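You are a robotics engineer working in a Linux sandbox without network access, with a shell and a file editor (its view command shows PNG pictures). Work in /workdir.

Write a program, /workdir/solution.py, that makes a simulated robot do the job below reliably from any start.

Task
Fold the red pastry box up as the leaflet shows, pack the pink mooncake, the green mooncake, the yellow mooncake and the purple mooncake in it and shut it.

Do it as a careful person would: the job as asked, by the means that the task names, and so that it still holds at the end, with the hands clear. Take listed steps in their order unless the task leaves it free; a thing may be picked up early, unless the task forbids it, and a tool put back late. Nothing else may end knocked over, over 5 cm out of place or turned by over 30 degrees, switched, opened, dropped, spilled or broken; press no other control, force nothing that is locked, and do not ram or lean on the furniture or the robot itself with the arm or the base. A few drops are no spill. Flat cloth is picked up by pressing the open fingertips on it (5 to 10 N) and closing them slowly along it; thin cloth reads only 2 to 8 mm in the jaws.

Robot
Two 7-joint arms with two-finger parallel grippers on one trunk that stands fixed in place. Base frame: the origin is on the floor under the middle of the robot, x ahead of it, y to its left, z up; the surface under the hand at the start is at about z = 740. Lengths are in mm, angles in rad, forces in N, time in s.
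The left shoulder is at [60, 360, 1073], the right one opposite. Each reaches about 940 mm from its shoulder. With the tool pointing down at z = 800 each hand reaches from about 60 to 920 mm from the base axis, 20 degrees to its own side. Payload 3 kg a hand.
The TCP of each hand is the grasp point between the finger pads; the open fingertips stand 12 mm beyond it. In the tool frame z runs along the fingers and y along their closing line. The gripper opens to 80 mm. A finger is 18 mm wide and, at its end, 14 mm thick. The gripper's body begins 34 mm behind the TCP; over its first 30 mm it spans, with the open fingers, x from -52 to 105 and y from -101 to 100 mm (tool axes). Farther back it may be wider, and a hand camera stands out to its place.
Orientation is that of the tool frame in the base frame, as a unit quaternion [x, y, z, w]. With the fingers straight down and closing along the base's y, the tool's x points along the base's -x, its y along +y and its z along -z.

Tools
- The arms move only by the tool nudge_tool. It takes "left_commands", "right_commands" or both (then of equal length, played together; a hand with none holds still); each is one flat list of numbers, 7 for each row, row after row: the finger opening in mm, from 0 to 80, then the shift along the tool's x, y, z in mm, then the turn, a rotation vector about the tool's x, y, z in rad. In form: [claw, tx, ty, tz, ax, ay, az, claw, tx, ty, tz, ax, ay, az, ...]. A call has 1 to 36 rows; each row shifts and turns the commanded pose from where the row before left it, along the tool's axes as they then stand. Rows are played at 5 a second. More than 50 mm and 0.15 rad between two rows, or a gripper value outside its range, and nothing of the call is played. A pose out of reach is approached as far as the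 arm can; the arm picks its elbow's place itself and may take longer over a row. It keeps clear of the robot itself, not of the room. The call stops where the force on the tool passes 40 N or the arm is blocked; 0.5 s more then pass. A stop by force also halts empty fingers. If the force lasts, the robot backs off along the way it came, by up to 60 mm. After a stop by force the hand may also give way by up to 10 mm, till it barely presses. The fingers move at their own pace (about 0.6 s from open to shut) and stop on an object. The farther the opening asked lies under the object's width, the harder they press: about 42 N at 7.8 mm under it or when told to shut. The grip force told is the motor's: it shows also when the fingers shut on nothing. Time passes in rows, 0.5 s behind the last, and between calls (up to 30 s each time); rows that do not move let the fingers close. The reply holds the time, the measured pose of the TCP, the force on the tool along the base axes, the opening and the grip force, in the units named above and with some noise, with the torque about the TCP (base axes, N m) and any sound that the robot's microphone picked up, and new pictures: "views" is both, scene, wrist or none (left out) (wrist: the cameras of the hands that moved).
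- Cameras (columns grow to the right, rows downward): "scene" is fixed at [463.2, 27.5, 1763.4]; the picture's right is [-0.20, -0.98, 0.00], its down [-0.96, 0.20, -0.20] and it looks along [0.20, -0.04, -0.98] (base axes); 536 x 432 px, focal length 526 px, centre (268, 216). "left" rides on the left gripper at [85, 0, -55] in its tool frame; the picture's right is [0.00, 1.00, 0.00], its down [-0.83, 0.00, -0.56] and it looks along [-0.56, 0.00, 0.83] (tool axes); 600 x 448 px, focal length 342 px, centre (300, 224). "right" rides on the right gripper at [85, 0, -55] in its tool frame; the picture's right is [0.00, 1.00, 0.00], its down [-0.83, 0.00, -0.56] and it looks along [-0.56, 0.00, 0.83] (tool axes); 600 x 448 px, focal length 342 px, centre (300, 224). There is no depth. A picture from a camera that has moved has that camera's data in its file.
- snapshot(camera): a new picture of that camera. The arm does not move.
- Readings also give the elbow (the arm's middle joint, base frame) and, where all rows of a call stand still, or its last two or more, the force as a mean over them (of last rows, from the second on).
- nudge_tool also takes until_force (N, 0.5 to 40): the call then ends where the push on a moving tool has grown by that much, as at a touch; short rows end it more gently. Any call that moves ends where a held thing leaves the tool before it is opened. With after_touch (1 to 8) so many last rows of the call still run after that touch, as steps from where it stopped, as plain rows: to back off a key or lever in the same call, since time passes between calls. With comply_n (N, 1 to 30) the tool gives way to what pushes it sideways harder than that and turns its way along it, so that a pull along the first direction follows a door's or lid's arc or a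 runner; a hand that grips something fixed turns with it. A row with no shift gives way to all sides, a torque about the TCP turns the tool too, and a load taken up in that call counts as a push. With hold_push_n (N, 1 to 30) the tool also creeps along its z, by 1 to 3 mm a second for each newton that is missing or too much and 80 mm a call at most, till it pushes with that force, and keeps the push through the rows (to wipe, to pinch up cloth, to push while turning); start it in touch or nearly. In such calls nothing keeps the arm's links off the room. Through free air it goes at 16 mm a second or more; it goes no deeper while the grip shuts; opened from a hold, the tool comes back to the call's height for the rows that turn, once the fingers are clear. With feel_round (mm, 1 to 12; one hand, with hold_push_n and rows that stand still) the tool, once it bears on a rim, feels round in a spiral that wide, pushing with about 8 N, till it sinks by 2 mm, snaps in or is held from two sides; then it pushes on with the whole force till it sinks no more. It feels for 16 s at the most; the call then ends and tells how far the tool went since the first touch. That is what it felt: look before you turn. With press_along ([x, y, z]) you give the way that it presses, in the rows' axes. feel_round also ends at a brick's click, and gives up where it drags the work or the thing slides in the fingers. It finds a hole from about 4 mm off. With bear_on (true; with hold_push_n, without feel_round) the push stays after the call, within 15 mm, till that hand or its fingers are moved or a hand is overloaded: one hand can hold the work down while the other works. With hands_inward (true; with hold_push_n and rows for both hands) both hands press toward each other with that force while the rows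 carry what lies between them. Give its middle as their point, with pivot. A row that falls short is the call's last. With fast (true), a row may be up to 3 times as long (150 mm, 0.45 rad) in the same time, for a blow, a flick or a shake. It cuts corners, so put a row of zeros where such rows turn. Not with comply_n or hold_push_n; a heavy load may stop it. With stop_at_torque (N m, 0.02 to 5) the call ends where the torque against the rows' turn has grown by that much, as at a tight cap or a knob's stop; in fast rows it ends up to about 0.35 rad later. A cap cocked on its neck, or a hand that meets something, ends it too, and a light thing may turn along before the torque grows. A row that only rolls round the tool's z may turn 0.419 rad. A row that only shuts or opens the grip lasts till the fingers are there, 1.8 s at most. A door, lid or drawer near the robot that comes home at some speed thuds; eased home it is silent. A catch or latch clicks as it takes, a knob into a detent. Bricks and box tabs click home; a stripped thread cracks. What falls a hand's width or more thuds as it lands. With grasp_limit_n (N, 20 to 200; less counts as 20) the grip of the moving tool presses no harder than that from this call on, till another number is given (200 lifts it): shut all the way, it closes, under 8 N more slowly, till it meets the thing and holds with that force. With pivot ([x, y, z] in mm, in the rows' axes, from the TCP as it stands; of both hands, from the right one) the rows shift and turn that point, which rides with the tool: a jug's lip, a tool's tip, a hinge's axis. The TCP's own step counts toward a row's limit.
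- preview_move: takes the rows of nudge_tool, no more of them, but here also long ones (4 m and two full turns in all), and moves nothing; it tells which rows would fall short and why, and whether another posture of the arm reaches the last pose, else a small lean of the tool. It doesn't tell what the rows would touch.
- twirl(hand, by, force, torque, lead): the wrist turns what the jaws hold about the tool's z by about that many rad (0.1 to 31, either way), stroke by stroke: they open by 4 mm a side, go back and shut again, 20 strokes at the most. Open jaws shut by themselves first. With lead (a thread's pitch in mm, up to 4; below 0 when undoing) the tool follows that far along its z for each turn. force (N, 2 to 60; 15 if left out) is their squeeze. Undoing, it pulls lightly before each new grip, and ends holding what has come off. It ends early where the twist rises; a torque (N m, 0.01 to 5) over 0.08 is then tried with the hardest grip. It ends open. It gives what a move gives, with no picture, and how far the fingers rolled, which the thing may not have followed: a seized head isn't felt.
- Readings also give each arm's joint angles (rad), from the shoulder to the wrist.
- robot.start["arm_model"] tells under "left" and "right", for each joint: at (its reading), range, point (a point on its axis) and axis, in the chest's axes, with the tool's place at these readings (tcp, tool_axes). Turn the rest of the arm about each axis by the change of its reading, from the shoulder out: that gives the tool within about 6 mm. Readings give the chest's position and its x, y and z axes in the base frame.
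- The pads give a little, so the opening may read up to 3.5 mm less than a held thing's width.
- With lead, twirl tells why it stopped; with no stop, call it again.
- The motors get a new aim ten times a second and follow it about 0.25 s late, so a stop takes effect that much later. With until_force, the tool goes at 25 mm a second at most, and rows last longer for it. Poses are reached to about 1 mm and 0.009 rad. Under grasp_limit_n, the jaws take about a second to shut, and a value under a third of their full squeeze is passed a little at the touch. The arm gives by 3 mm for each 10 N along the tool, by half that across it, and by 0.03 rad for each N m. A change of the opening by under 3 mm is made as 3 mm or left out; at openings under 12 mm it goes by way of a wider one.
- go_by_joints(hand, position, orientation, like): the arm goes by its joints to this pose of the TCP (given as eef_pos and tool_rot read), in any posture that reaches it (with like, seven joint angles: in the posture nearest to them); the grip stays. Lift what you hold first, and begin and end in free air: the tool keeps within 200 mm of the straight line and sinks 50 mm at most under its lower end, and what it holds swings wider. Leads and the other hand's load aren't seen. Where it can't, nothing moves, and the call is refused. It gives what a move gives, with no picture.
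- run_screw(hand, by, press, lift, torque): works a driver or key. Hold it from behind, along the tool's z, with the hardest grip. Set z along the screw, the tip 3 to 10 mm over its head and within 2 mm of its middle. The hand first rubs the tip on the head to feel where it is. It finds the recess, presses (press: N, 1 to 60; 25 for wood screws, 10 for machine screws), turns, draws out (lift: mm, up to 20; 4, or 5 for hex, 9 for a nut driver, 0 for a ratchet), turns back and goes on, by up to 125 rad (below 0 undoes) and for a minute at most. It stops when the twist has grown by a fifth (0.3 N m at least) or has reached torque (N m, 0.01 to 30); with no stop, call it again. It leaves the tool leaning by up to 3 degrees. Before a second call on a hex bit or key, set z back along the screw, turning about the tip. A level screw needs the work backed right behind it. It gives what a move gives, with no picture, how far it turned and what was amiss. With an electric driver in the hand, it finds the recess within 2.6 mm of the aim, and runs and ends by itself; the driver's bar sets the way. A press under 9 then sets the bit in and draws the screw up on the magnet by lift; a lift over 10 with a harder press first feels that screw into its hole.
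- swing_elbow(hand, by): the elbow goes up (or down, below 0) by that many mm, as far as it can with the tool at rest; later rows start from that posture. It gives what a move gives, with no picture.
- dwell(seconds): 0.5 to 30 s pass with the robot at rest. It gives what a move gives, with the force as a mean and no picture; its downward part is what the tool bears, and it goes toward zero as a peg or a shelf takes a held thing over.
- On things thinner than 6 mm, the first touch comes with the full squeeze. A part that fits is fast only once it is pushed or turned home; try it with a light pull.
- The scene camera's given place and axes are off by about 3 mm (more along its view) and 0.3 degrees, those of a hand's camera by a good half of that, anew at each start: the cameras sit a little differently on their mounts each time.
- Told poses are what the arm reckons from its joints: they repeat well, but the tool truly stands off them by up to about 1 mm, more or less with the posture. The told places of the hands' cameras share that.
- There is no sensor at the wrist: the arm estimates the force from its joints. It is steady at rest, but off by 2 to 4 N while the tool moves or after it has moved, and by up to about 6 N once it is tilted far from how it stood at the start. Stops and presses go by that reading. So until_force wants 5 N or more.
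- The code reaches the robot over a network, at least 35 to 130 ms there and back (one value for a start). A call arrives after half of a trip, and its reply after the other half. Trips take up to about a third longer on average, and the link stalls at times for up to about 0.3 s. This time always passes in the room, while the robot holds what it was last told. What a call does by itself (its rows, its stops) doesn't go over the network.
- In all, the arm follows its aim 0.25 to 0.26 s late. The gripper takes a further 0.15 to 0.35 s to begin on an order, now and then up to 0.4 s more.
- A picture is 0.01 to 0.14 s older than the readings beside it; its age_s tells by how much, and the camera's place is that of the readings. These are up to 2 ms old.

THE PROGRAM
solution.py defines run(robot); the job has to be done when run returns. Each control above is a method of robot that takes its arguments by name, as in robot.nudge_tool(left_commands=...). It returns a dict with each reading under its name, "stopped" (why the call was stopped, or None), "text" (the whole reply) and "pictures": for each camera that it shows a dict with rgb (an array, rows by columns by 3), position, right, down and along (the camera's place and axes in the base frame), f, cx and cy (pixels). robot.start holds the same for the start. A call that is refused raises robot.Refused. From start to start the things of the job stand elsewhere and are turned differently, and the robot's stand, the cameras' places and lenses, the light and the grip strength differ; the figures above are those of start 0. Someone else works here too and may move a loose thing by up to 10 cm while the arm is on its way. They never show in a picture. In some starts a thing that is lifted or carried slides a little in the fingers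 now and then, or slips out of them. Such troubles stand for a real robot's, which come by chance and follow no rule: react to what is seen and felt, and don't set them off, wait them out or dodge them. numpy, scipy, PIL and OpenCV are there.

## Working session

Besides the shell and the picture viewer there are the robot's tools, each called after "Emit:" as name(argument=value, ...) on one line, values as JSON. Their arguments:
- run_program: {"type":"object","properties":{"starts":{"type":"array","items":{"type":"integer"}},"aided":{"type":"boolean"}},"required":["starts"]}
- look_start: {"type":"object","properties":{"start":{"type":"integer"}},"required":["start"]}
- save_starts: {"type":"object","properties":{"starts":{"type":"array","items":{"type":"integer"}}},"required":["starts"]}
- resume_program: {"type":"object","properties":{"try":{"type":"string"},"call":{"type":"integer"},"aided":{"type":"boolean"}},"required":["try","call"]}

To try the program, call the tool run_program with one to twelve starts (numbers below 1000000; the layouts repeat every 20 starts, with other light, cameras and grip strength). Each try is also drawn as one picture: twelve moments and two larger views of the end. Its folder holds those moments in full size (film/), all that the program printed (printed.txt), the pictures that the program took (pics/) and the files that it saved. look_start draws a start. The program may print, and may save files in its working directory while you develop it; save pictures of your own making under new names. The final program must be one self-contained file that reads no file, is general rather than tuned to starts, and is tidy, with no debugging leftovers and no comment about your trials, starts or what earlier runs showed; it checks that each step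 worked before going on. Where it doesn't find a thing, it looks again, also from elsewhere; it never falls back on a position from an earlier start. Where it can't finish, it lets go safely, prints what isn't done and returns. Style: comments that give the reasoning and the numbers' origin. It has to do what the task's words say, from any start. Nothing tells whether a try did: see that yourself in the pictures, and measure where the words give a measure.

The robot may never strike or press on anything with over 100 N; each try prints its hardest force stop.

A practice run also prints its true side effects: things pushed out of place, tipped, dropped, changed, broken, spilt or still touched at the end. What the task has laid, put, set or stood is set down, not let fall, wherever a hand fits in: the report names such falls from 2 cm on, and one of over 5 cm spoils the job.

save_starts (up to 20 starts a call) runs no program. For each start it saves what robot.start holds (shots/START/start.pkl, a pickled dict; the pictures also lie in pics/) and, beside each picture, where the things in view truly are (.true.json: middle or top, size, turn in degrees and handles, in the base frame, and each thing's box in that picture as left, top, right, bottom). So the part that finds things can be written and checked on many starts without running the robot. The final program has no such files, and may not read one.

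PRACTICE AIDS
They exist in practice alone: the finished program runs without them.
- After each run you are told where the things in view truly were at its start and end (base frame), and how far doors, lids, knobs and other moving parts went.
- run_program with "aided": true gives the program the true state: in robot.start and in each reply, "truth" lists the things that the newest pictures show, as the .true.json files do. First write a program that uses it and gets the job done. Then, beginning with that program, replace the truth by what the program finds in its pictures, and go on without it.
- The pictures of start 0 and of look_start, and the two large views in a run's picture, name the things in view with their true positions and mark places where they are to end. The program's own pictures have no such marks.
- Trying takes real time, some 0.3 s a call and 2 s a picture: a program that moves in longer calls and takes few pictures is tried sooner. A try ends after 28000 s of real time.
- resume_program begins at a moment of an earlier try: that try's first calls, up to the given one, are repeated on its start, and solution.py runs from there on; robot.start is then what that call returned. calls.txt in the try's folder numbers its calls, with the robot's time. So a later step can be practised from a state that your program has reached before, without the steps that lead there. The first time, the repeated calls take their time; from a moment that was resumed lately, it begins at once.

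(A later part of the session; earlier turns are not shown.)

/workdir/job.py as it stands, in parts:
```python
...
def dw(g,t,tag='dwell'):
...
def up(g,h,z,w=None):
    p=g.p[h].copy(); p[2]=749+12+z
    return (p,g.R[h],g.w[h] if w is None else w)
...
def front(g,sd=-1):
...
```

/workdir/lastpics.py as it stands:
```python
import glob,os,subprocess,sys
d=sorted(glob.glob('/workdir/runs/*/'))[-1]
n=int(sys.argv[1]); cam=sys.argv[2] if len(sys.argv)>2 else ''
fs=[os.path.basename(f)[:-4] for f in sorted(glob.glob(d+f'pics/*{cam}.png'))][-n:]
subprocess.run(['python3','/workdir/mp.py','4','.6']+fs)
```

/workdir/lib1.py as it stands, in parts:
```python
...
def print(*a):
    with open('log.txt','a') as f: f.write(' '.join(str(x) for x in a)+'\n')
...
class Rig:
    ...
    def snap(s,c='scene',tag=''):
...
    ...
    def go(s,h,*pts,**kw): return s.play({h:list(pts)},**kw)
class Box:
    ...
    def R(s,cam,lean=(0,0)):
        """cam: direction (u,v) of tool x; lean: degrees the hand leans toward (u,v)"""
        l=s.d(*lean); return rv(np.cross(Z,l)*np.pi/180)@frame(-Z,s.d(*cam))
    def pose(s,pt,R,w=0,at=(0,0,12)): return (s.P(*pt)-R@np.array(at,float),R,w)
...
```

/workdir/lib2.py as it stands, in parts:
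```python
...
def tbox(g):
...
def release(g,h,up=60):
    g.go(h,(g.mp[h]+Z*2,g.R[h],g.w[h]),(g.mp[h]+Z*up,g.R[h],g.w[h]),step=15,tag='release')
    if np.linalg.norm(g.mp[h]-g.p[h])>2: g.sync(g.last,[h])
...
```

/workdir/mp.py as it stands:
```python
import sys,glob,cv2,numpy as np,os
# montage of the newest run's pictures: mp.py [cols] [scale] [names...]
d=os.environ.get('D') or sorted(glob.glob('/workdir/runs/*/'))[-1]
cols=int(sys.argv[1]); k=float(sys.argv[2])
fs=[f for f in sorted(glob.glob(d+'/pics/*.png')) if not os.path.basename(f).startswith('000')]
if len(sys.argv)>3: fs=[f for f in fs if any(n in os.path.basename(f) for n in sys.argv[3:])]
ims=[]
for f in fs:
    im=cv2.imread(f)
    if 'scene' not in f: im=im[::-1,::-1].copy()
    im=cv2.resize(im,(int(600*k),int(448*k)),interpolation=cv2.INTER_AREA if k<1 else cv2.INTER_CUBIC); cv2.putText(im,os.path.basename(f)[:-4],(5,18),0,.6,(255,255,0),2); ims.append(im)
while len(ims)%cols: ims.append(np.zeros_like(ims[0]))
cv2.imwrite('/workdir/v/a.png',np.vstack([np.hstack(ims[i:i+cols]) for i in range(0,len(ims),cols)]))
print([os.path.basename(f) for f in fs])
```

Emit:
run_program(starts=[3], aided=true)

```text
start 3: the program ran to its end; ended at 143 s after 72 calls; force stops 0; side effects: pastry box front is still touched; pastry box right back ear is still touched; picture: runs/023_start3/film.png
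truly, at the start (base frame, mm): red pastry box middle [587.0, 116.0, 750.0], turned 180.0 degrees; pink mooncake middle [513.0, 362.0, 760.0], turned 149.0 degrees; red pastry box inside top [587.0, 114.0, 752.0], turned 180.0 degrees; green mooncake middle [546.0, -371.0, 757.0], turned -61.0 degrees; yellow mooncake middle [737.0, 293.0, 760.0], turned -5.0 degrees; purple mooncake middle [748.0, -278.0, 759.0], turned -95.0 degrees; red pastry box lid flap middle [585.0, -194.0, 750.0], turned to 0.0 degrees (shut 90.0, open 0.0); red pastry box right lid wing middle [493.0, -98.0, 750.0], turned to 0.0 degrees (shut 90.0, open 0.0); red pastry box lid middle [585.0, -95.0, 750.0], turned to 0.0 degrees (shut 90.0, open 0.0); red pastry box left lid wing middle [678.0, -99.0, 750.0], turned to 0.0 degrees (shut 90.0, open 0.0); red pastry box right back ear middle [483.0, 9.0, 750.0], turned to 0.0 degrees (shut 90.0, open 0.0); red pastry box back wall middle [586.0, 8.0, 750.0], turned to -0.0 degrees (shut 90.0, open 0.0); red pastry box right front ear middle [484.0, 224.0, 750.0], turned to -0.0 degrees (shut 90.0, open 0.0); maple pastry board middle [586.0, 22.0, 744.0], turned -90.0 degrees; red pastry box inner wall middle [588.0, 283.0, 750.0], turned to 0.0 degrees (shut 90.0, open 0.0); red pastry box wall top middle [588.0, 254.0, 750.0], turned to 0.0 degrees (shut 90.0, open 0.0)
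truly, at the end (base frame, mm): red pastry box middle [549.0, 112.0, 751.0], turned 179.0 degrees; red pastry box inside top [549.0, 110.0, 752.0], turned 179.0 degrees; green mooncake middle [546.0, -372.0, 757.0], turned -61.0 degrees; yellow mooncake middle [737.0, 293.0, 760.0], turned -5.0 degrees; purple mooncake middle [750.0, -278.0, 759.0], turned -96.0 degrees; red pastry box right back ear middle [500.0, 33.0, 778.0], turned to 86.7 degrees (shut 90.0, open 0.0); red pastry box wall top middle [551.0, 250.0, 751.0], turned to 0.4 degrees (shut 90.0, open 0.0); red pastry box front wall middle [550.0, 220.0, 750.0], turned to 0.2 degrees (shut 90.0, open 0.0); red pastry box inner wall middle [551.0, 280.0, 751.0], turned to -0.0 degrees (shut 90.0, open 0.0); red pastry box back wall middle [547.0, 4.0, 751.0], turned to -0.4 degrees (shut 90.0, open 0.0); red pastry box right front ear middle [502.0, 195.0, 777.0], turned to 82.5 degrees (shut 90.0, open 0.0); red pastry box left front ear middle [598.0, 195.0, 778.0], turned to 80.6 degrees (shut 90.0, open 0.0); red pastry box left back ear middle [596.0, 29.0, 778.0], turned to 80.7 degrees (shut 90.0, open 0.0); maple pastry board middle [586.0, 22.0, 744.0], turned -90.0 degrees; red pastry box right side middle [472.0, 113.0, 777.0], turned to 89.3 degrees (shut 90.0, open 0.0); red pastry box left side middle [626.0, 111.0, 777.0], turned to 88.6 degrees (shut 90.0, open 0.0)
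truly, parts that move: red pastry box lid flap turns from 90 (shut) to 0 (open) degrees: 0 at the start, 0 to 0.1 on the way, 0.1 at the end; red pastry box right lid wing turns from 90 (shut) to 0 (open) degrees: 0 at the start, 0 to 0.1 on the way, 0.1 at the end; red pastry box lid turns from 90 (shut) to 0 (open) degrees: 0 at the start, 0 to 3.7 on the way, 0.1 at the end; red pastry box left lid wing turns from 90 (shut) to 0 (open) degrees: 0 at the start, 0 to 0.1 on the way, 0.1 at the end; red pastry box right back ear turns from 90 (shut) to 0 (open) degrees: 0 at the start, -61.3 to 86.7 on the way, 86.7 at the end; red pastry box back wall turns from 90 (shut) to 0 (open) degrees: -0 at the start, -2.1 to 1.4 on the way, -0.4 at the end; red pastry box right front ear turns from 90 (shut) to 0 (open) degrees: -0 at the start, -61 to 86.9 on the way, 82.5 at the end; red pastry box inner wall turns from 90 (shut) to 0 (open) degrees: 0 at the start, 0 to 0 on the way, -0 at the end
```

```bash
cd /workdir && ./lg | grep -vE '^(above|twist|ear |pinch|back|board|edge t)'; python3 lastpics.py 8 left
```

```text
/workdir/runs/023_start3/
over t=5 r e1,0,1 F1,-2,2 | 
hold t=6 r e3,1,15 F-1,-2,31 | 
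hold t=7 r e5,2,13 F6,2,27 | 
over t=9 l e-1,1,-1 F1,1,0 | 
edge at 0.11277920576264933 0.10000000000002274
prise t=17 l e-2,1,-1 F-8,3,0 | rS=45 box=591,114,751,179,t0
again t=20 l e-1,0,-1 F-1,-2,-3 | LID=4 rS=34 box=590,114,757,179,t2
overfold t=28 l e-1,-1,9 F-11,4,22 | rFE=-31 rBE=-32 LID=0 rS=150 box=590,114,750,179,t0
dwell t=31 -2,0,12 6,-1,27 | rFE=-61 rBE=-61 rS=158
off t=34 l e0,1,-1 F0,0,-2 | rFE=-28 rBE=-28 rS=91
drag t=36 r e9,-1,13 F14,-2,30 | box=551,112,750,178,t0
rehold t=36 r e2,-1,13 F-3,-4,33 | 
over t=40 l e0,0,-1 F0,0,0 | 
edge at 3.5590681698578948 0.15460300146742156
prise t=49 l e3,2,0 F8,3,1 | lS=48 box=546,113,753,179,t1
again t=52 l e-1,0,-1 F3,0,-3 | LID=3 BW=-2 lS=36
overfold t=60 l e3,0,12 F0,2,21 | lFE=-24 lBE=-24 LID=0 BW=-0 lS=148 box=547,113,750,179,t0
dwell t=63 0,1,18 -1,-4,31 | lFE=-36 lBE=-37 lS=151
off t=66 l e-1,0,-1 F2,1,-1 | lFE=-14 lBE=-14 lS=88
sweep t=77 l e0,1,0 F0,0,0 w4.6,1.8 | lFE=142
dwell t=80 1,0,0 0,-3,31 | 
     left | lS=87
off t=84 l e-1,1,0 F1,0,-2 w23.8,0.1 | lFE=81
sweep t=94 l e0,1,0 F0,1,0 w3.8,1.0 | rS=87
dwell t=98 1,0,-1 1,-3,31 | 
     left | rFE=87
off t=102 l e-1,1,-1 F0,1,-2 w24.3,0.1 | rFE=83
release t=104 r e0,-1,-1 F0,-1,1 | 
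over t=108 l e0,1,-1 F1,0,-1 | 
hold t=110 l e2,0,10 F-1,-1,25 | 
hold t=110 l e2,1,6 F1,-1,17 | 
sweep t=119 r e0,-1,0 F2,1,1 w4.3,2.4 | lBE=142
dwell t=123 0,-1,18 2,1,1 | 
off t=127 r e0,-2,0 F1,0,1 w24.3,0.1 | lBE=81
sweep t=136 r e-1,0,0 F2,3,2 w4.6,2.9 | rS=85
dwell t=140 0,0,18 2,3,2 | 
     scene | rBE=87
['020_left.png', '039_left.png', '050_left.png', '053_left.png', '062_left.png', '065_left.png', '066_left.png']
```

View /workdir/v/a.png

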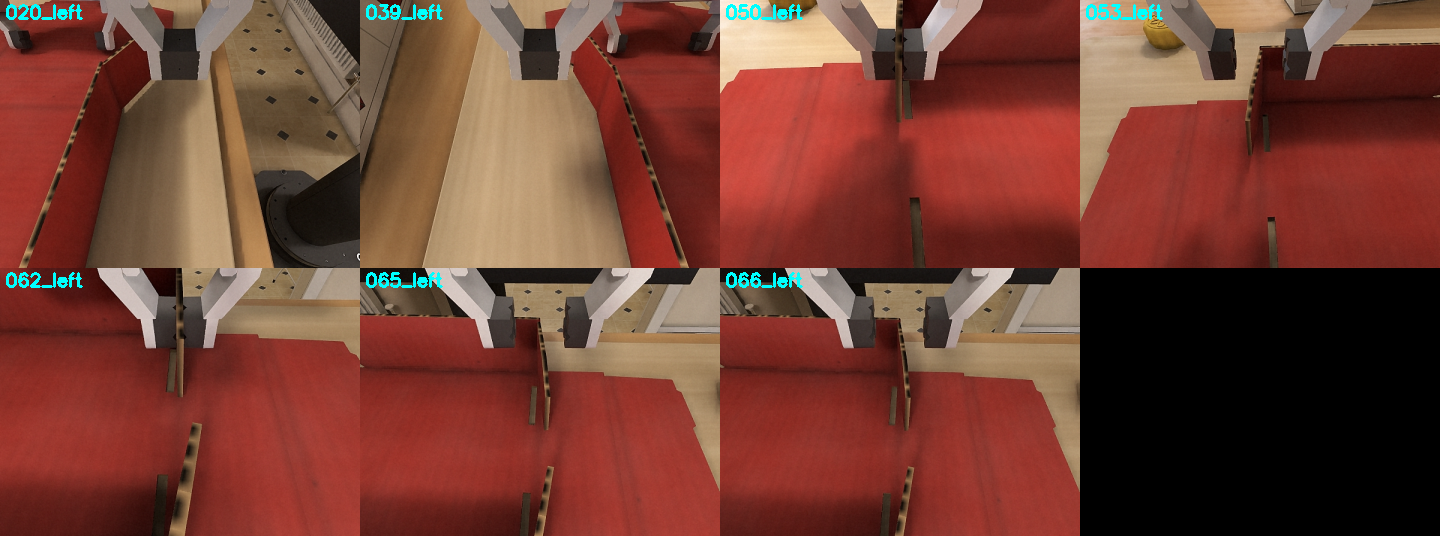

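```bash
cd /workdir; tail -n 25 runs/023_start3/log.txt | cut -c1-260; echo; tail -n 12 runs/023_start3/calls.txt | cut -c1-200; ls runs/023_start3; cat lg
```

```text
ear t=87 l e0,1,0 F1,0,-1 w55.9,0.1 | 
pinch t=89 l e-1,1,-1 F1,2,-2 w3.8,1.3 | box=549,113,751,179,t0
sweep t=94 l e0,1,0 F0,1,0 w3.8,1.0 | rS=87
dwell t=98 1,0,-1 1,-3,31 | 
back t=100 l e0,1,0 F1,-1,-2 w3.2,0.5 | 
     left | rFE=87
off t=102 l e-1,1,-1 F0,1,-2 w24.3,0.1 | rFE=83
release t=104 r e0,-1,-1 F0,-1,1 | 
over t=108 l e0,1,-1 F1,0,-1 | 
hold t=110 l e2,0,10 F-1,-1,25 | 
hold t=110 l e2,1,6 F1,-1,17 | 
twist [41, -140]
ear t=112 r e0,0,0 F1,-1,1 w55.9,0.0 | 
pinch t=114 r e0,0,0 F0,1,1 w4.3,2.0 | lBE=-25
sweep t=119 r e0,-1,0 F2,1,1 w4.3,2.4 | lBE=142
dwell t=123 0,-1,18 2,1,1 | 
back t=125 r e-1,-1,1 F0,1,0 w3.2,0.2 | lBE=86 lS=89
off t=127 r e0,-2,0 F1,0,1 w24.3,0.1 | lBE=81
twist [-27, 145]
ear t=130 r e-1,-1,0 F2,1,1 w56.4,0.1 | 
pinch t=131 r e0,0,0 F2,1,2 w3.8,1.5 | 
sweep t=136 r e-1,0,0 F2,3,2 w4.6,2.9 | rS=85
dwell t=140 0,0,18 2,3,2 | 
back t=143 r e1,-1,0 F1,1,1 w3.5,0.7 STOP stopped in row 8 (right hand): the held thing left the tool; the commanded pose is now the measured one | rS=90
     scene | rBE=87

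61 124.8 s nudge_tool
62 124.8 s snapshot
63 126.0 s nudge_tool
64 126.9 s nudge_tool
65 126.9 s snapshot
66 129.5 s nudge_tool
67 131.1 s nudge_tool
68 136.5 s nudge_tool
69 140.1 s dwell
70 142.8 s nudge_tool
71 142.9 s snapshot
72 143.0 s snapshot
calls.txt
film
film.png
log.txt
pics
printed.txt
solution.py
#!/bin/bash
for d in $(ls -d /workdir/runs/*/ | sort | tail -${1:-1}); do echo $d; cut -c1-${W:-200} $d/log.txt | grep -E "${G:-.}"; tail -5 $d/printed.txt; done
```

```bash
cd /workdir; cat lib1.py lib2.py job.py solution.py
```

```text
import numpy as np, cv2, time, pickle, os
from scipy.spatial.transform import Rotation as Rot
np.set_printoptions(precision=1,suppress=True,linewidth=200)
rad=np.radians
def print(*a):
    with open('log.txt','a') as f: f.write(' '.join(str(x) for x in a)+'\n')
H=('left','right'); Z=np.array([0,0,1.])
def unit(v):
    v=np.asarray(v,float); return v/np.linalg.norm(v)
def frame(z,x):
    z=unit(z); x=np.asarray(x,float); x=unit(x-z*(x@z)); return np.column_stack([x,np.cross(z,x),z])
def rv(v): return Rot.from_rotvec(np.asarray(v,float)).as_matrix()
def rlog(R): return Rot.from_matrix(R).as_rotvec()
SH={'inner wall':'IW','wall top':'WT','front wall':'FW','left lid wing':'lW','right lid wing':'rW','right front ear':'rFE','left front ear':'lFE','right back ear':'rBE','left back ear':'lBE','lid flap':'FL','lid':'LID','back wall':'BW','right side':'rS','left side':'lS'}
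def ii(x): return ','.join('%.0f'%(round(a)+0) for a in x)
class Rig:
    def __init__(s,robot):
        s.r=robot; s.p={};s.R={};s.mp={};s.mR={}; s.read(robot.start); s.sync(robot.start); s.T={}; s.note(robot.start)
        s.w={h:round(robot.start[h+'_width']) for h in H}
    def sync(s,rep,hands=H):
        if not hasattr(s,'p'): s.p={};s.R={}
        s.last=rep
        for h in hands:
            s.p[h]=np.array(rep[h+'_eef_pos'],float); s.R[h]=Rot.from_quat(rep[h+'_tool_rot']).as_matrix()
    def read(s,rep):
        s.last=rep
        for h in H:
            s.mp[h]=np.array(rep[h+'_eef_pos'],float); s.mR[h]=Rot.from_quat(rep[h+'_tool_rot']).as_matrix()
    def press(s,h,n,rows=4,**kw):
        rep=s.r.nudge_tool(**{h+'_commands':[s.w[h],0,0,0,0,0,0]*rows},hold_push_n=n,bear_on=True,press_along=list(s.R[h].T@-Z),**kw)
        s.read(rep); s.note(rep); print('press',s.mp[h]-s.p[h],rep[h+'_wrist_force'],rep['stopped'],'|',s.state()); s.sync(rep,[h])
    def note(s,rep):
        s.now={}
        for t in rep.get('truth') or []:
            n=t['name'].replace('red pastry box','').strip(); n=SH.get(n,n or 'box'); s.T[n]=t; s.now[n]=t
    def state(s,full=False):
        b=s.now.get('box'); o=[]; old=s.__dict__.setdefault('old',{})
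        for k in SH.values():
            if k in s.now and (abs(s.now[k]['now']-old.get(k,0))>1.4 or full and abs(s.now[k]['now'])>1): old[k]=s.now[k]['now']; o.append(f"{k}={old[k]:.0f}")
        if b:
            q=np.array([*b['centre'],b['yaw'],b['tilt']])
            if full or abs(q-old.get('box',0)).max()>1: old['box']=q; o.append('box=%.0f,%.0f,%.0f,%.0f,t%.0f'%tuple(q))
        return ' '.join(o)
    def snap(s,c='scene',tag=''):
        rep=s.r.snapshot(camera=c); s.note(rep); o=s.state(bool(tag)); o and print('   ',tag,c,'|',o); return rep['pictures'][c]
    def play(s,paths,step=40,turn=.13,tag='',**kw):
        """paths: hand -> list of (p,R,w); equal lengths"""
        rows={h:[] for h in paths}; p=dict(s.p); R=dict(s.R)
        for k in range(len(next(iter(paths.values())))):
            n=1
            for h in paths:
                q,Q,w=paths[h][k]
                n=max(n,int(np.ceil(np.linalg.norm(q-p[h])/step-1e-6)),int(np.ceil(np.linalg.norm(rlog(R[h].T@Q))/turn)))
            for h in paths:
                q,Q,w=paths[h][k]; d=rlog(R[h].T@Q)/n; dp=(q-p[h])/n
                for i in range(n):
                    rows[h].append([w,*(R[h].T@dp),*d]); R[h]=R[h]@rv(d)
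                p[h]=np.array(q,float); s.w[h]=w
        N=len(rows[h])
        for i in range(0,N,36):
            rep=s.r.nudge_tool(**{h+'_commands':[float(x) for r in rows[h][i:i+36] for x in r] for h in rows},**kw)
            s.read(rep); s.note(rep)
            if rep['stopped']: break
        short=[k for k in rep if 'short' in k or 'note' in k]
        if short: print('SHORT',{k:rep[k] for k in short})
        if rep['stopped']: s.sync(rep)
        elif short or 'hold_push_n' in kw: s.sync(rep,list(paths))
        else: s.p.update({h:p[h] for h in paths}); s.R.update({h:R[h] for h in paths})
        o=f"{tag} t={rep['t']:.0f}"
        for h in paths:
            e=np.linalg.norm(rlog(s.mR[h].T@R[h]))
            o+=f" {h[0]} e{ii(s.mp[h]-p[h])}"+(f" r{e:.2f}" if e>.02 else '')+f" F{ii(rep[h+'_wrist_force'])}"+(f" M{np.round(rep[h+'_moment'],2).tolist()}" if getattr(s,'M',0) else '')
            if 0<paths[h][-1][2]<80: o+=f" w{rep[h+'_width']},{rep[h+'_grasp_force']}"
        for h in H:
            if h not in paths and getattr(s,'other',0) and np.linalg.norm(rep[h+'_wrist_force'])>5: o+=f" ({h[0]} d{s.mp[h]-s.p[h]} F{np.array(rep[h+'_wrist_force'])})"
        if rep['stopped']: o+=' STOP '+str(rep['stopped'])[:110]
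        for k in rep:
            if 'sound' in k or 'heard' in k: o+=f' {k}={rep[k]}'
        if tag or rep['stopped']: print(o,'|',s.state())
        if rep['stopped'] and 'until_force' not in kw and not getattr(s,'goon',0): s.snap('scene'); [s.snap(h) for h in paths]; raise SystemExit
        return rep
    def go(s,h,*pts,**kw): return s.play({h:list(pts)},**kw)
class Box:
    def __init__(s,c,yaw):
        s.o=np.array([c[0],c[1],749.]); a=rad(yaw)
        s.v=np.array([-np.sin(a),np.cos(a),0]); s.u=np.array([np.cos(a),np.sin(a),0])
        if s.u[0]<0: s.u=-s.u
        s.L='left' if s.v[1]>0 else 'right'; s.F='right' if s.L=='left' else 'left'
    def d(s,u,v,z=0): return u*s.u+v*s.v+z*Z
    def P(s,u,v,z=0): return s.o+s.d(u,v,z)
    def R(s,cam,lean=(0,0)):
        """cam: direction (u,v) of tool x; lean: degrees the hand leans toward (u,v)"""
        l=s.d(*lean); return rv(np.cross(Z,l)*np.pi/180)@frame(-Z,s.d(*cam))
    def pose(s,pt,R,w=0,at=(0,0,12)): return (s.P(*pt)-R@np.array(at,float),R,w)
def s1pose(b,h0,inw,cam,sp,beta,w,sink,zc=3,sq=0):
    """inner finger's outer corner at sp inside the hinge point h0"""
    inw=np.array(inw,float)
    R=b.R(cam,inw*beta); sg=np.sign(R[:,1]@b.d(*inw))
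    q=np.array(h0)+inw*sp
    return b.pose((q[0],q[1],zc-sink),R,w-sq,at=(0,sg*(w/2+13.5),12))
from lib1 import *
from lib1 import print
SHO={'left':np.array([60,360,0.]),'right':np.array([60,-360,0.])}
def tbox(g):
    t=g.T['box']; a=rad(t['yaw']); c=np.array(t['centre'][:2],float)
    A=[(0,0)];B=[c]
    for k,q in (('FW',(0,-81.5)),('BW',(0,81.5)),('rS',(76.5,0)),('lS',(-76.5,0))):
        if k in g.now: A.append(q); B.append(g.now[k]['pivot'][:2])
    A=np.array(A)@[1,1j];B=np.array(B)@[1,1j]
    r=((B-B.mean())*np.conj(A-A.mean())).sum()+8000*np.exp(1j*a); r/=abs(r)
    o=B.mean()-r*A.mean()
    return Box([o.real,o.imag],np.degrees(np.angle(r)))
def wall(g,b,side):
    # truth's name of the side wall at u*side>0
    a=rad(g.T['box']['yaw']); return 'r' if side*np.cos(a)>0 else 'l'
def hold(g,h,pose,n=28,against=np.zeros(3),tag='hold'):
    p,R,w=pose
    g.go(h,(p+Z*5,R,w),step=15,tag='over')
    F0=np.array(g.last[h+'_wrist_force'])
    back=unit((SHO[h]-p)*[1,1,0])
    g.go(h,(p+(back*.3-Z)*n/2.6,R,w),step=4,tag=tag)
    F=np.array(g.last[h+'_wrist_force'])
    g.go(h,(g.p[h]+(F-(Z*n-against))/2.6,R,w),tag=tag)
def release(g,h,up=60):
    g.go(h,(g.mp[h]+Z*2,g.R[h],g.w[h]),(g.mp[h]+Z*up,g.R[h],g.w[h]),step=15,tag='release')
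    if np.linalg.norm(g.mp[h]-g.p[h])>2: g.sync(g.last,[h])
def pusher(b,h0,inw,cam,w=0):
    """poses by the lower edge of the finger's outer face, s inside the hinge and z over the board"""
    inw=np.array(inw,float)
    def P(s,z,lean=0,w=w):
        R=b.R(cam,-inw*lean); q=np.array(h0)+inw*s
        return b.pose((q[0],q[1],z),R,w,at=(0,(w/2+13.5)*np.sign(R[:,1]@b.d(*inw)),12))
    return P
def prise(g,h,P,L,top=60,pre=7):
    g.go(h,P(-L-6,8),step=20,tag='over')
    g.go(h,P(-L-6,-.3),P(-L+pre,-.3),step=2.5,tag='edge')
    for a0 in range(0,top,30):
        g.go(h,*[P(-L*np.cos(rad(x))+pre*(1-x/140),L*np.sin(rad(x))) for x in np.arange(a0+3,min(a0+30,top)+1,3)],tag=f'a{a0+30}')
def arc(L,a,dz=12):
    # fingertip for flap angle a
    a=rad(a)
    if a<=np.pi/2: return -L*np.cos(a)-1.5*np.sin(a)-dz*.32+2*np.cos(a), 1.5+L*np.sin(a)-dz
    r=L-dz
    return -r*np.cos(a)-1.5*np.sin(a)-dz*.32*max(0,1-(a-np.pi/2)/.32), 1.5+r*np.sin(a)-1.5*np.cos(a)
from lib2 import *
from lib1 import print
sin=lambda a:np.sin(rad(a)); cos=lambda a:np.cos(rad(a))
def dw(g,t,tag='dwell'):
    rep=g.r.dwell(seconds=t); g.read(rep); g.note(rep); print(tag,'t=%.0f'%rep['t'],*[ii(rep[h+'_wrist_force']) for h in H],'|',g.state())
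def up(g,h,z,w=None):
    p=g.p[h].copy(); p[2]=749+12+z
    return (p,g.R[h],g.w[h] if w is None else w)
def edge(g,h,P,s0,pre=4.5):
    """P(s,z): lean on the edge expected at s0; returns where it truly is, and the board's height"""
    g.go(h,P(s0-6,5),step=25,tag='over')
    g.go(h,P(s0-6,-1.5),step=1.7,tag='board'); z=-1.5+g.mp[h][2]-g.p[h][2]
    d=P(1,0)[0]-P(0,0)[0]; s=s0+3
    for i in range(4):
        g.go(h,P(s,z-.1),step=1.5,tag='edge')
        e=(g.p[h]-g.mp[h])@d
        if e>pre-1.2: break
        s+=pre-max(e,1)
    else: raise SystemExit
    print('edge at',s-e-s0,z)
    return s-e-s0,z-.1
def flap(g,h,P,L,top,wait=3.5,lean=0):
    g.go(h,P(-L-7,70,lean),tag='above')
    d,z=edge(g,h,lambda s,z:P(s,z,lean),-L)
    g.go(h,*[P(d-L*cos(x)+6*(1-x/140),z+L*sin(x),lean*(1-x/60)) for x in np.arange(3,49,3)],tag='prise')
    g.go(h,P(-L-3,.55*L),P(-L-3,5),P(-L+6,6),P(-L+9,14),P(*arc(L,45)),step=8,tag='again')
    g.go(h,*[P(*arc(L,a)) for a in [*np.linspace(45,142,9),*np.linspace(144,top,26)]],step=12,tag='overfold')
    dw(g,wait)
    g.go(h,*[P(*arc(L,a)) for a in np.linspace(top,65,5)],P(-L*.7,L*.6),P(-L*.7,75),step=25,tag='off')
def walls(g):
    b=tbox(g); F,L=b.F,b.L
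    Rh=b.R((0,1),(0,25))
    g.play({L:[b.pose((0,165,80),Rh,80)],F:[pusher(b,(-76.5,45),(1,0),(0,-1))(-60,70)]},tag='above')
    hold(g,L,b.pose((0,165,3),Rh,80),28,-4*b.u)
    flap(g,F,pusher(b,(-76.5,45),(1,0),(0,-1)),53,168,3)
    g.snap(F)
    g.go(L,(g.p[L]-50*b.u,g.R[L],80),step=8,tag='drag')
    F0=np.array(g.last[L+'_wrist_force'])
    g.go(L,(g.p[L]+(F0-(Z*28-4*b.u))/2.6,g.R[L],80),tag='rehold')
    g.snap(); b=tbox(g)
    flap(g,F,pusher(b,(76.5,45),(-1,0),(0,-1)),53,169,3,lean=-6)
    g.snap(F); g.snap()
    if min(g.T['rS']['now'],g.T['lS']['now'])<70: raise SystemExit
def twist(h,p,R):
    """the wrist's turn from the middle of its range, degrees"""
    d=p-SHO[h]; x=R[:,0]-R[:,2]*(R[2,0]/(R[2,2]-1))+Z*(R[2,0]/(R[2,2]-1))
    return (np.degrees(np.arctan2(-x[1],-x[0])-np.arctan2(d[1],d[0]))+(45 if h=='left' else -45)+180)%360-180
def way(g,h,pose):
    """poses that lead there by the way round that the wrist allows"""
    p,R,w=pose; d=twist(h,p,R)-twist(h,g.p[h],g.R[h])
    if abs(d)<120: return [pose]
    return [(g.p[h]+(p-g.p[h])*k/3,rv(Z*rad(d*k/3))@g.R[h],w) for k in (1,2)]+[pose]
def ear(g,b,h,sg,ep,top=146,beta=90,a0=-28):
    eh=b.d(sg*cos(beta),0,sin(beta)); nw=b.d(-sg*sin(beta),0,cos(beta))
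    def P(a,w,z=30,f=1):
        d=ep*b.v*cos(a)+nw*sin(a); R=frame(-eh,f*d)
        return (b.P(sg*76.5,ep*78.3,1.5)+(z+12)*eh+43*d,R,w)
    f=min((1,-1),key=lambda f:abs(twist(h,*P((top+a0)/2,0,f=f)[:2])))
    print('twist',[round(twist(h,*P(a,0,f=f)[:2])) for a in (a0,top)])
    g.go(h,*way(g,h,P(a0,56,70,f)),P(a0,56,f=f),tag='ear')
    g.go(h,P(a0,4,f=f),tag='pinch')
    g.go(h,*[P(a,4,f=f) for a in np.linspace(a0,top,25)[1:]],step=15,tag='sweep')
    dw(g,3)
    g.go(h,*[P(a,4,f=f) for a in np.linspace(top,88,9)[1:]],tag='back')
    g.snap(h)
    g.go(h,P(88,24,f=f))
    g.go(h,P(88,24,70,f),tag='off'); g.snap(h)
def ears(g):
    g.snap(); b=tbox(g); F,L=b.F,b.L
    for sg in (1,-1): ear(g,b,F,sg,-1)
    g.snap(F)
    release(g,L,70)
    Rh=b.R((0,-1),(0,-25))
    g.go(F,b.pose((0,-118,70),Rh,80))
    hold(g,F,b.pose((0,-118,3),Rh,80),16)
    for sg in (1,-1): ear(g,b,L,sg,1)
    g.snap(L); g.snap()
    release(g,F,70)
def front(g,sd=-1):
    g.snap(); b=tbox(g); F,L=b.F,b.L
    Rh=b.R((0,1),(0,40))
    R=b.R((sd,0)) if 0 else b.R((-1,0)); sg=np.sign(R[:,1]@b.v)
    C=lambda v,z,w=0: b.pose((0,v,z),R,w,at=(0,sg*(w/2+13.5),12))
    Hd=lambda u,z: b.pose((u,62,z),Rh,0,at=(9,0,12))
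    g.go(F,*way(g,F,C(-200,70))); g.go(L,*way(g,L,Hd(78,80)))
    hold(g,L,Hd(77,54),22,-5*b.u); g.snap(L,'held')
    d,z=edge(g,F,C,-192,4)
    A=lambda x: C(d-81.5-(106-x/30)*cos(x),z+(106-x/30)*sin(x))
    for a0 in (0,24,48):
        g.go(F,*[A(x) for x in np.arange(a0+2,a0+25,2)],tag='prise'); g.snap(F)
    g.go(F,C(-102,84),step=8,tag='raise'); g.snap(F)
    g.go(F,C(-82,83,40),C(-82,83,40),C(-82,83,40),tag='open'); g.snap(F)
    g.go(F,C(-66,77,40),step=8,tag='over'); g.snap(F)
    g.go(F,C(-56,68,40),C(-37.5,61,40),step=8,tag='flat'); g.snap(F)
    g.go(F,C(-37.5,42,40),step=6,tag='down'); g.snap(F)
    g.go(F,C(-37.5,25,40),step=6,tag='down'); g.snap(F)
    g.go(F,*[C(-45.5,25,24)]*3,tag='close'); g.snap(F)
    g.go(F,*[b.pose((0,-78,25),R,4)]*4,tag='close'); g.snap(F)
    g.go(F,*[b.pose((0,-78,25),R,24)]*4,b.pose((0,-78,90),R,24),tag='open'); g.snap(F); g.snap()
import sys
sys.path.insert(0,'/workdir')
from job import *
def run(robot):
    g=Rig(robot)
    walls(g); ears(g); g.snap('scene','ears'); front(g); g.snap('scene','end')
```

```bash
cd /workdir; cat > solution.py <<'E'
import sys
sys.path.insert(0,'/workdir')
from job import *
def run(robot):
    g=Rig(robot); g.snap(); b=tbox(g); F,L=b.F,b.L
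    print(g.last[F+'_wrist_force'])
    g.go(L,(g.p[L],g.R[L],24),(g.p[L],g.R[L],24),up(g,L,80,24),tag='off')
    g.w[F]=80; release(g,F,70); g.snap('scene','ears')
    front(g); g.snap('scene','end')
E
```

```text
(no output)
```

Emit:
resume_program(try="023_start3", call=70, aided=true)

```text
start 3: the program ran to its end; ended at 185 s after 41 calls; force stops 0; side effects: pastry box left side is still touched; picture: runs/024_start3/film.png
truly, at the start (base frame, mm): red pastry box middle [587.0, 116.0, 750.0], turned 180.0 degrees; pink mooncake middle [513.0, 362.0, 760.0], turned 149.0 degrees; red pastry box inside top [587.0, 114.0, 752.0], turned 180.0 degrees; green mooncake middle [546.0, -371.0, 757.0], turned -61.0 degrees; yellow mooncake middle [737.0, 293.0, 760.0], turned -5.0 degrees; purple mooncake middle [748.0, -278.0, 759.0], turned -95.0 degrees; red pastry box lid flap middle [585.0, -194.0, 750.0], turned to 0.0 degrees (shut 90.0, open 0.0); red pastry box right lid wing middle [493.0, -98.0, 750.0], turned to 0.0 degrees (shut 90.0, open 0.0); red pastry box lid middle [585.0, -95.0, 750.0], turned to 0.0 degrees (shut 90.0, open 0.0); red pastry box left lid wing middle [678.0, -99.0, 750.0], turned to 0.0 degrees (shut 90.0, open 0.0); red pastry box right back ear middle [483.0, 9.0, 750.0], turned to 0.0 degrees (shut 90.0, open 0.0); red pastry box back wall middle [586.0, 8.0, 750.0], turned to -0.0 degrees (shut 90.0, open 0.0); red pastry box right front ear middle [484.0, 224.0, 750.0], turned to -0.0 degrees (shut 90.0, open 0.0); maple pastry board middle [586.0, 22.0, 744.0], turned -90.0 degrees; red pastry box inner wall middle [588.0, 283.0, 750.0], turned to 0.0 degrees (shut 90.0, open 0.0);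 red pastry box wall top middle [588.0, 254.0, 750.0], turned to 0.0 degrees (shut 90.0, open 0.0)
truly, at the end (base frame, mm): red pastry box middle [549.0, 112.0, 750.0], turned 179.0 degrees; red pastry box inside top [549.0, 111.0, 752.0], turned 179.0 degrees; green mooncake middle [546.0, -372.0, 757.0], turned -61.0 degrees; yellow mooncake middle [737.0, 293.0, 760.0], turned -5.0 degrees; purple mooncake middle [750.0, -278.0, 759.0], turned -96.0 degrees; red pastry box inner wall middle [551.0, 205.0, 814.0], turned to 37.0 degrees (shut 90.0, open 0.0); red pastry box left back ear middle [595.0, 29.0, 777.0], turned to 80.7 degrees (shut 90.0, open 0.0); red pastry box wall top middle [551.0, 227.0, 795.0], turned to 54.4 degrees (shut 90.0, open 0.0); red pastry box left side middle [626.0, 111.0, 777.0], turned to 89.0 degrees (shut 90.0, open 0.0); red pastry box front wall middle [551.0, 211.0, 771.0], turned to 50.4 degrees (shut 90.0, open 0.0); maple pastry board middle [586.0, 22.0, 744.0], turned -90.0 degrees; red pastry box right front ear middle [504.0, 193.0, 777.0], turned to 87.6 degrees (shut 90.0, open 0.0); red pastry box left front ear middle [598.0, 192.0, 778.0], turned to 86.4 degrees (shut 90.0, open 0.0); red pastry box back wall middle [547.0, 4.0, 751.0], turned to 0.5 degrees (shut 90.0, open 0.0); red pastry box right side middle [473.0, 114.0, 777.0], turned to 90.5 degrees (shut 90.0, open 0.0); red pastry box right back ear middle [500.0, 30.0, 777.0], turned to 80.2 degrees (shut 90.0, open 0.0)
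truly, parts that move: red pastry box lid flap turns from 90 (shut) to 0 (open) degrees: 0 at the start, 0 to 0.1 on the way, 0.1 at the end; red pastry box right lid wing turns from 90 (shut) to 0 (open) degrees: 0 at the start, 0 to 0.1 on the way, 0.1 at the end; red pastry box lid turns from 90 (shut) to 0 (open) degrees: 0 at the start, 0 to 3.7 on the way, -0 at the end; red pastry box left lid wing turns from 90 (shut) to 0 (open) degrees: 0 at the start, 0 to 0.1 on the way, 0.1 at the end; red pastry box right back ear turns from 90 (shut) to 0 (open) degrees: 0 at the start, -61.3 to 142.9 on the way, 80.2 at the end; red pastry box back wall turns from 90 (shut) to 0 (open) degrees: -0 at the start, -2.1 to 1.4 on the way, 0.5 at the end; red pastry box right front ear turns from 90 (shut) to 0 (open) degrees: -0 at the start, -61 to 145.2 on the way, 87.6 at the end; red pastry box inner wall turns from 90 (shut) to 0 (open) degrees: 0 at the start, 0 to 71.9 on the way, 37 at the end
```

```bash
cd /workdir; ./lg; cat lastpics.py mp.py
```

```text
/workdir/runs/024_start3/
     scene | rFE=82 lFE=81 rBE=87 lBE=81 rS=89 box=549,112,751,179,t0
[1.0, -0.9, 1.9]
off t=145 r e-1,0,-1 F0,-1,0 w24.3,0.0 | rBE=80
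release t=146 l e0,0,-1 F0,0,-2 | 
    ears scene | rFE=82 lFE=81 rBE=80 lBE=81 rS=89 box=549,112,751,179,t0
over t=154 r e-1,0,-1 F2,0,4 | lS=89
hold t=155 r e2,1,9 F0,1,19 | 
hold t=156 r e2,0,10 F0,1,22 | 
    held right | rFE=82 lFE=81 rBE=80 lBE=81 lS=90 box=549,112,750,179,t0
over t=157 l e0,0,-1 F0,1,0 | 
board t=158 l e0,0,2 F-1,0,4 | 
edge t=160 l e1,2,0 F0,7,2 | 
edge t=161 l e0,3,0 F-1,10,3 | 
edge at 1.1242032675041003 0.2999999999999545
prise t=164 l e0,2,-1 F-2,7,-1 | IW=11 WT=12 FW=12 box=549,110,750,179,t0
prise t=167 l e0,1,-1 F-2,5,0 | IW=14 WT=22 FW=29 lS=88
prise t=170 l e0,1,0 F0,2,0 | IW=12 WT=26 FW=52 rFE=85 lFE=86
raise t=172 l e0,0,0 F-1,3,3 | FW=61 rS=86
open t=173 l e-1,0,0 F0,3,2 w39.7,0.1 | IW=7 WT=21 FW=80 rFE=88 lFE=89
over t=174 l e0,0,0 F0,4,3 w39.4,0.1 | WT=25 FW=90 rFE=90
flat t=176 l e0,1,0 F0,3,1 w39.4,0.0 | IW=10 WT=75 rFE=96 lFE=91
down t=177 l e0,-1,1 F-1,1,6 w40.0,0.1 | IW=21 WT=98 rFE=93 rS=90 lS=90
down t=178 l e0,-2,1 F0,-1,4 w40.2,0.8 | IW=46
     left | rFE=92
close t=180 l e0,-1,0 F1,-2,1 w24.6,0.7 | IW=57 rFE=90
close t=182 l e0,-3,-1 F2,-7,0 w18.9,21.3 | IW=72 WT=90 FW=89 lFE=90 box=550,113,750,178,t0
open t=185 l e-1,0,-1 F0,0,-2 w21.6,0.0 | IW=37 WT=54 FW=50 rFE=88 lFE=86
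    end scene | IW=37 WT=54 FW=50 rFE=88 lFE=86 rBE=80 lBE=81 rS=90 lS=89 box=549,112,750,179,t0
import glob,os,subprocess,sys
d=sorted(glob.glob('/workdir/runs/*/'))[-1]
n=int(sys.argv[1]); cam=sys.argv[2] if len(sys.argv)>2 else ''
fs=[os.path.basename(f)[:-4] for f in sorted(glob.glob(d+f'pics/*{cam}.png'))][-n:]
subprocess.run(['python3','/workdir/mp.py','4','.6']+fs)
import sys,glob,cv2,numpy as np,os
# montage of the newest run's pictures: mp.py [cols] [scale] [names...]
d=os.environ.get('D') or sorted(glob.glob('/workdir/runs/*/'))[-1]
cols=int(sys.argv[1]); k=float(sys.argv[2])
fs=[f for f in sorted(glob.glob(d+'/pics/*.png')) if not os.path.basename(f).startswith('000')]
if len(sys.argv)>3: fs=[f for f in fs if any(n in os.path.basename(f) for n in sys.argv[3:])]
ims=[]
for f in fs:
    im=cv2.imread(f)
    if 'scene' not in f: im=im[::-1,::-1].copy()
    im=cv2.resize(im,(int(600*k),int(448*k)),interpolation=cv2.INTER_AREA if k<1 else cv2.INTER_CUBIC); cv2.putText(im,os.path.basename(f)[:-4],(5,18),0,.6,(255,255,0),2); ims.append(im)
while len(ims)%cols: ims.append(np.zeros_like(ims[0]))
cv2.imwrite('/workdir/v/a.png',np.vstack([np.hstack(ims[i:i+cols]) for i in range(0,len(ims),cols)]))
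print([os.path.basename(f) for f in fs])
```

```bash
cd /workdir; python3 lastpics.py 12
```

```text
['115_left.png', '117_left.png', '119_left.png', '122_left.png', '124_left.png', '126_left.png', '128_left.png', '130_left.png', '132_left.png', '135_left.png', '136_scene.png', '137_scene.png']
```

View /workdir/v/a.png

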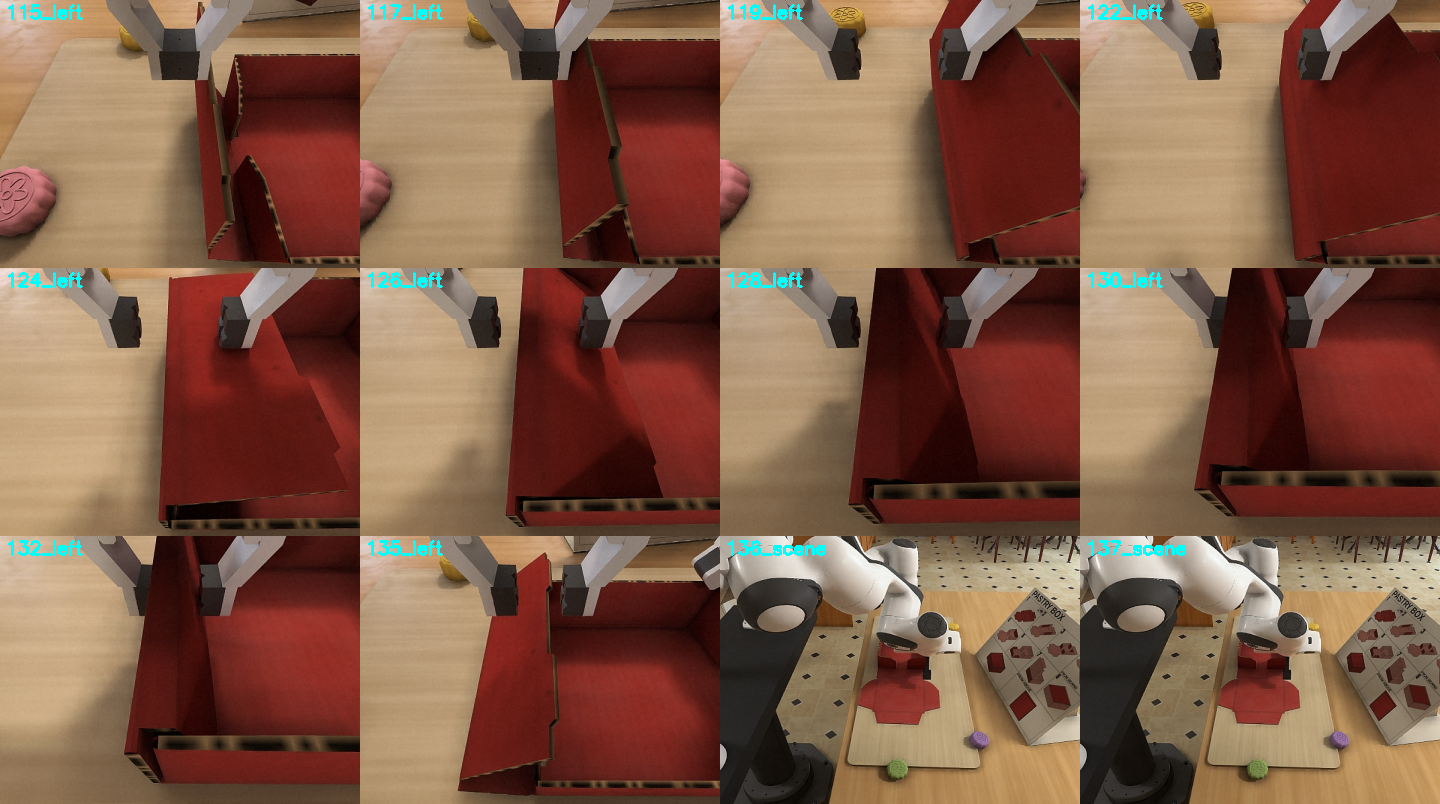

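```bash
cd /workdir; sed -n '94,112p' runs/024_start3/calls.txt; cat > solution.py <<'E'
import sys
sys.path.insert(0,'/workdir')
from job import *
def run(robot):
    g=Rig(robot); F='left'; L='right'; b=Box([549,110],179); g.goon=1; g.other=1
    R=b.R((-1,0)); sg=np.sign(R[:,1]@b.v)
    C=lambda v,z,w=0: b.pose((0,v,z),R,w,at=(0,sg*(w/2+13.5),12))
    g.go(F,C(-33,14,40),step=6,tag='down'); g.snap(F)
    g.go(F,*[b.pose((0,-70,14),R,26)]*3,tag='close'); g.snap(F)
    g.go(F,*[b.pose((0,-73,14),R,0)]*6,tag='close'); g.snap(F)
    g.go(F,*[b.pose((0,-77,14),R,0)]*6,tag='close'); g.snap(F)
    dw(g,2); print(g.last['text'])
    g.go(F,*[b.pose((0,-78,14),R,24)]*4,b.pose((0,-78,90),R,24),tag='open'); g.snap(F); g.snap()
E
```

```text
94 172.8 s nudge_tool
95 172.8 s snapshot
96 174.0 s nudge_tool
97 174.0 s snapshot
98 175.6 s nudge_tool
99 175.7 s snapshot
100 177.0 s nudge_tool
101 177.1 s snapshot
102 178.2 s nudge_tool
103 178.3 s snapshot
104 180.3 s nudge_tool
105 180.4 s snapshot
106 181.8 s nudge_tool
107 181.8 s snapshot
108 184.9 s nudge_tool
109 184.9 s snapshot
110 185.0 s snapshot
111 185.1 s snapshot
```

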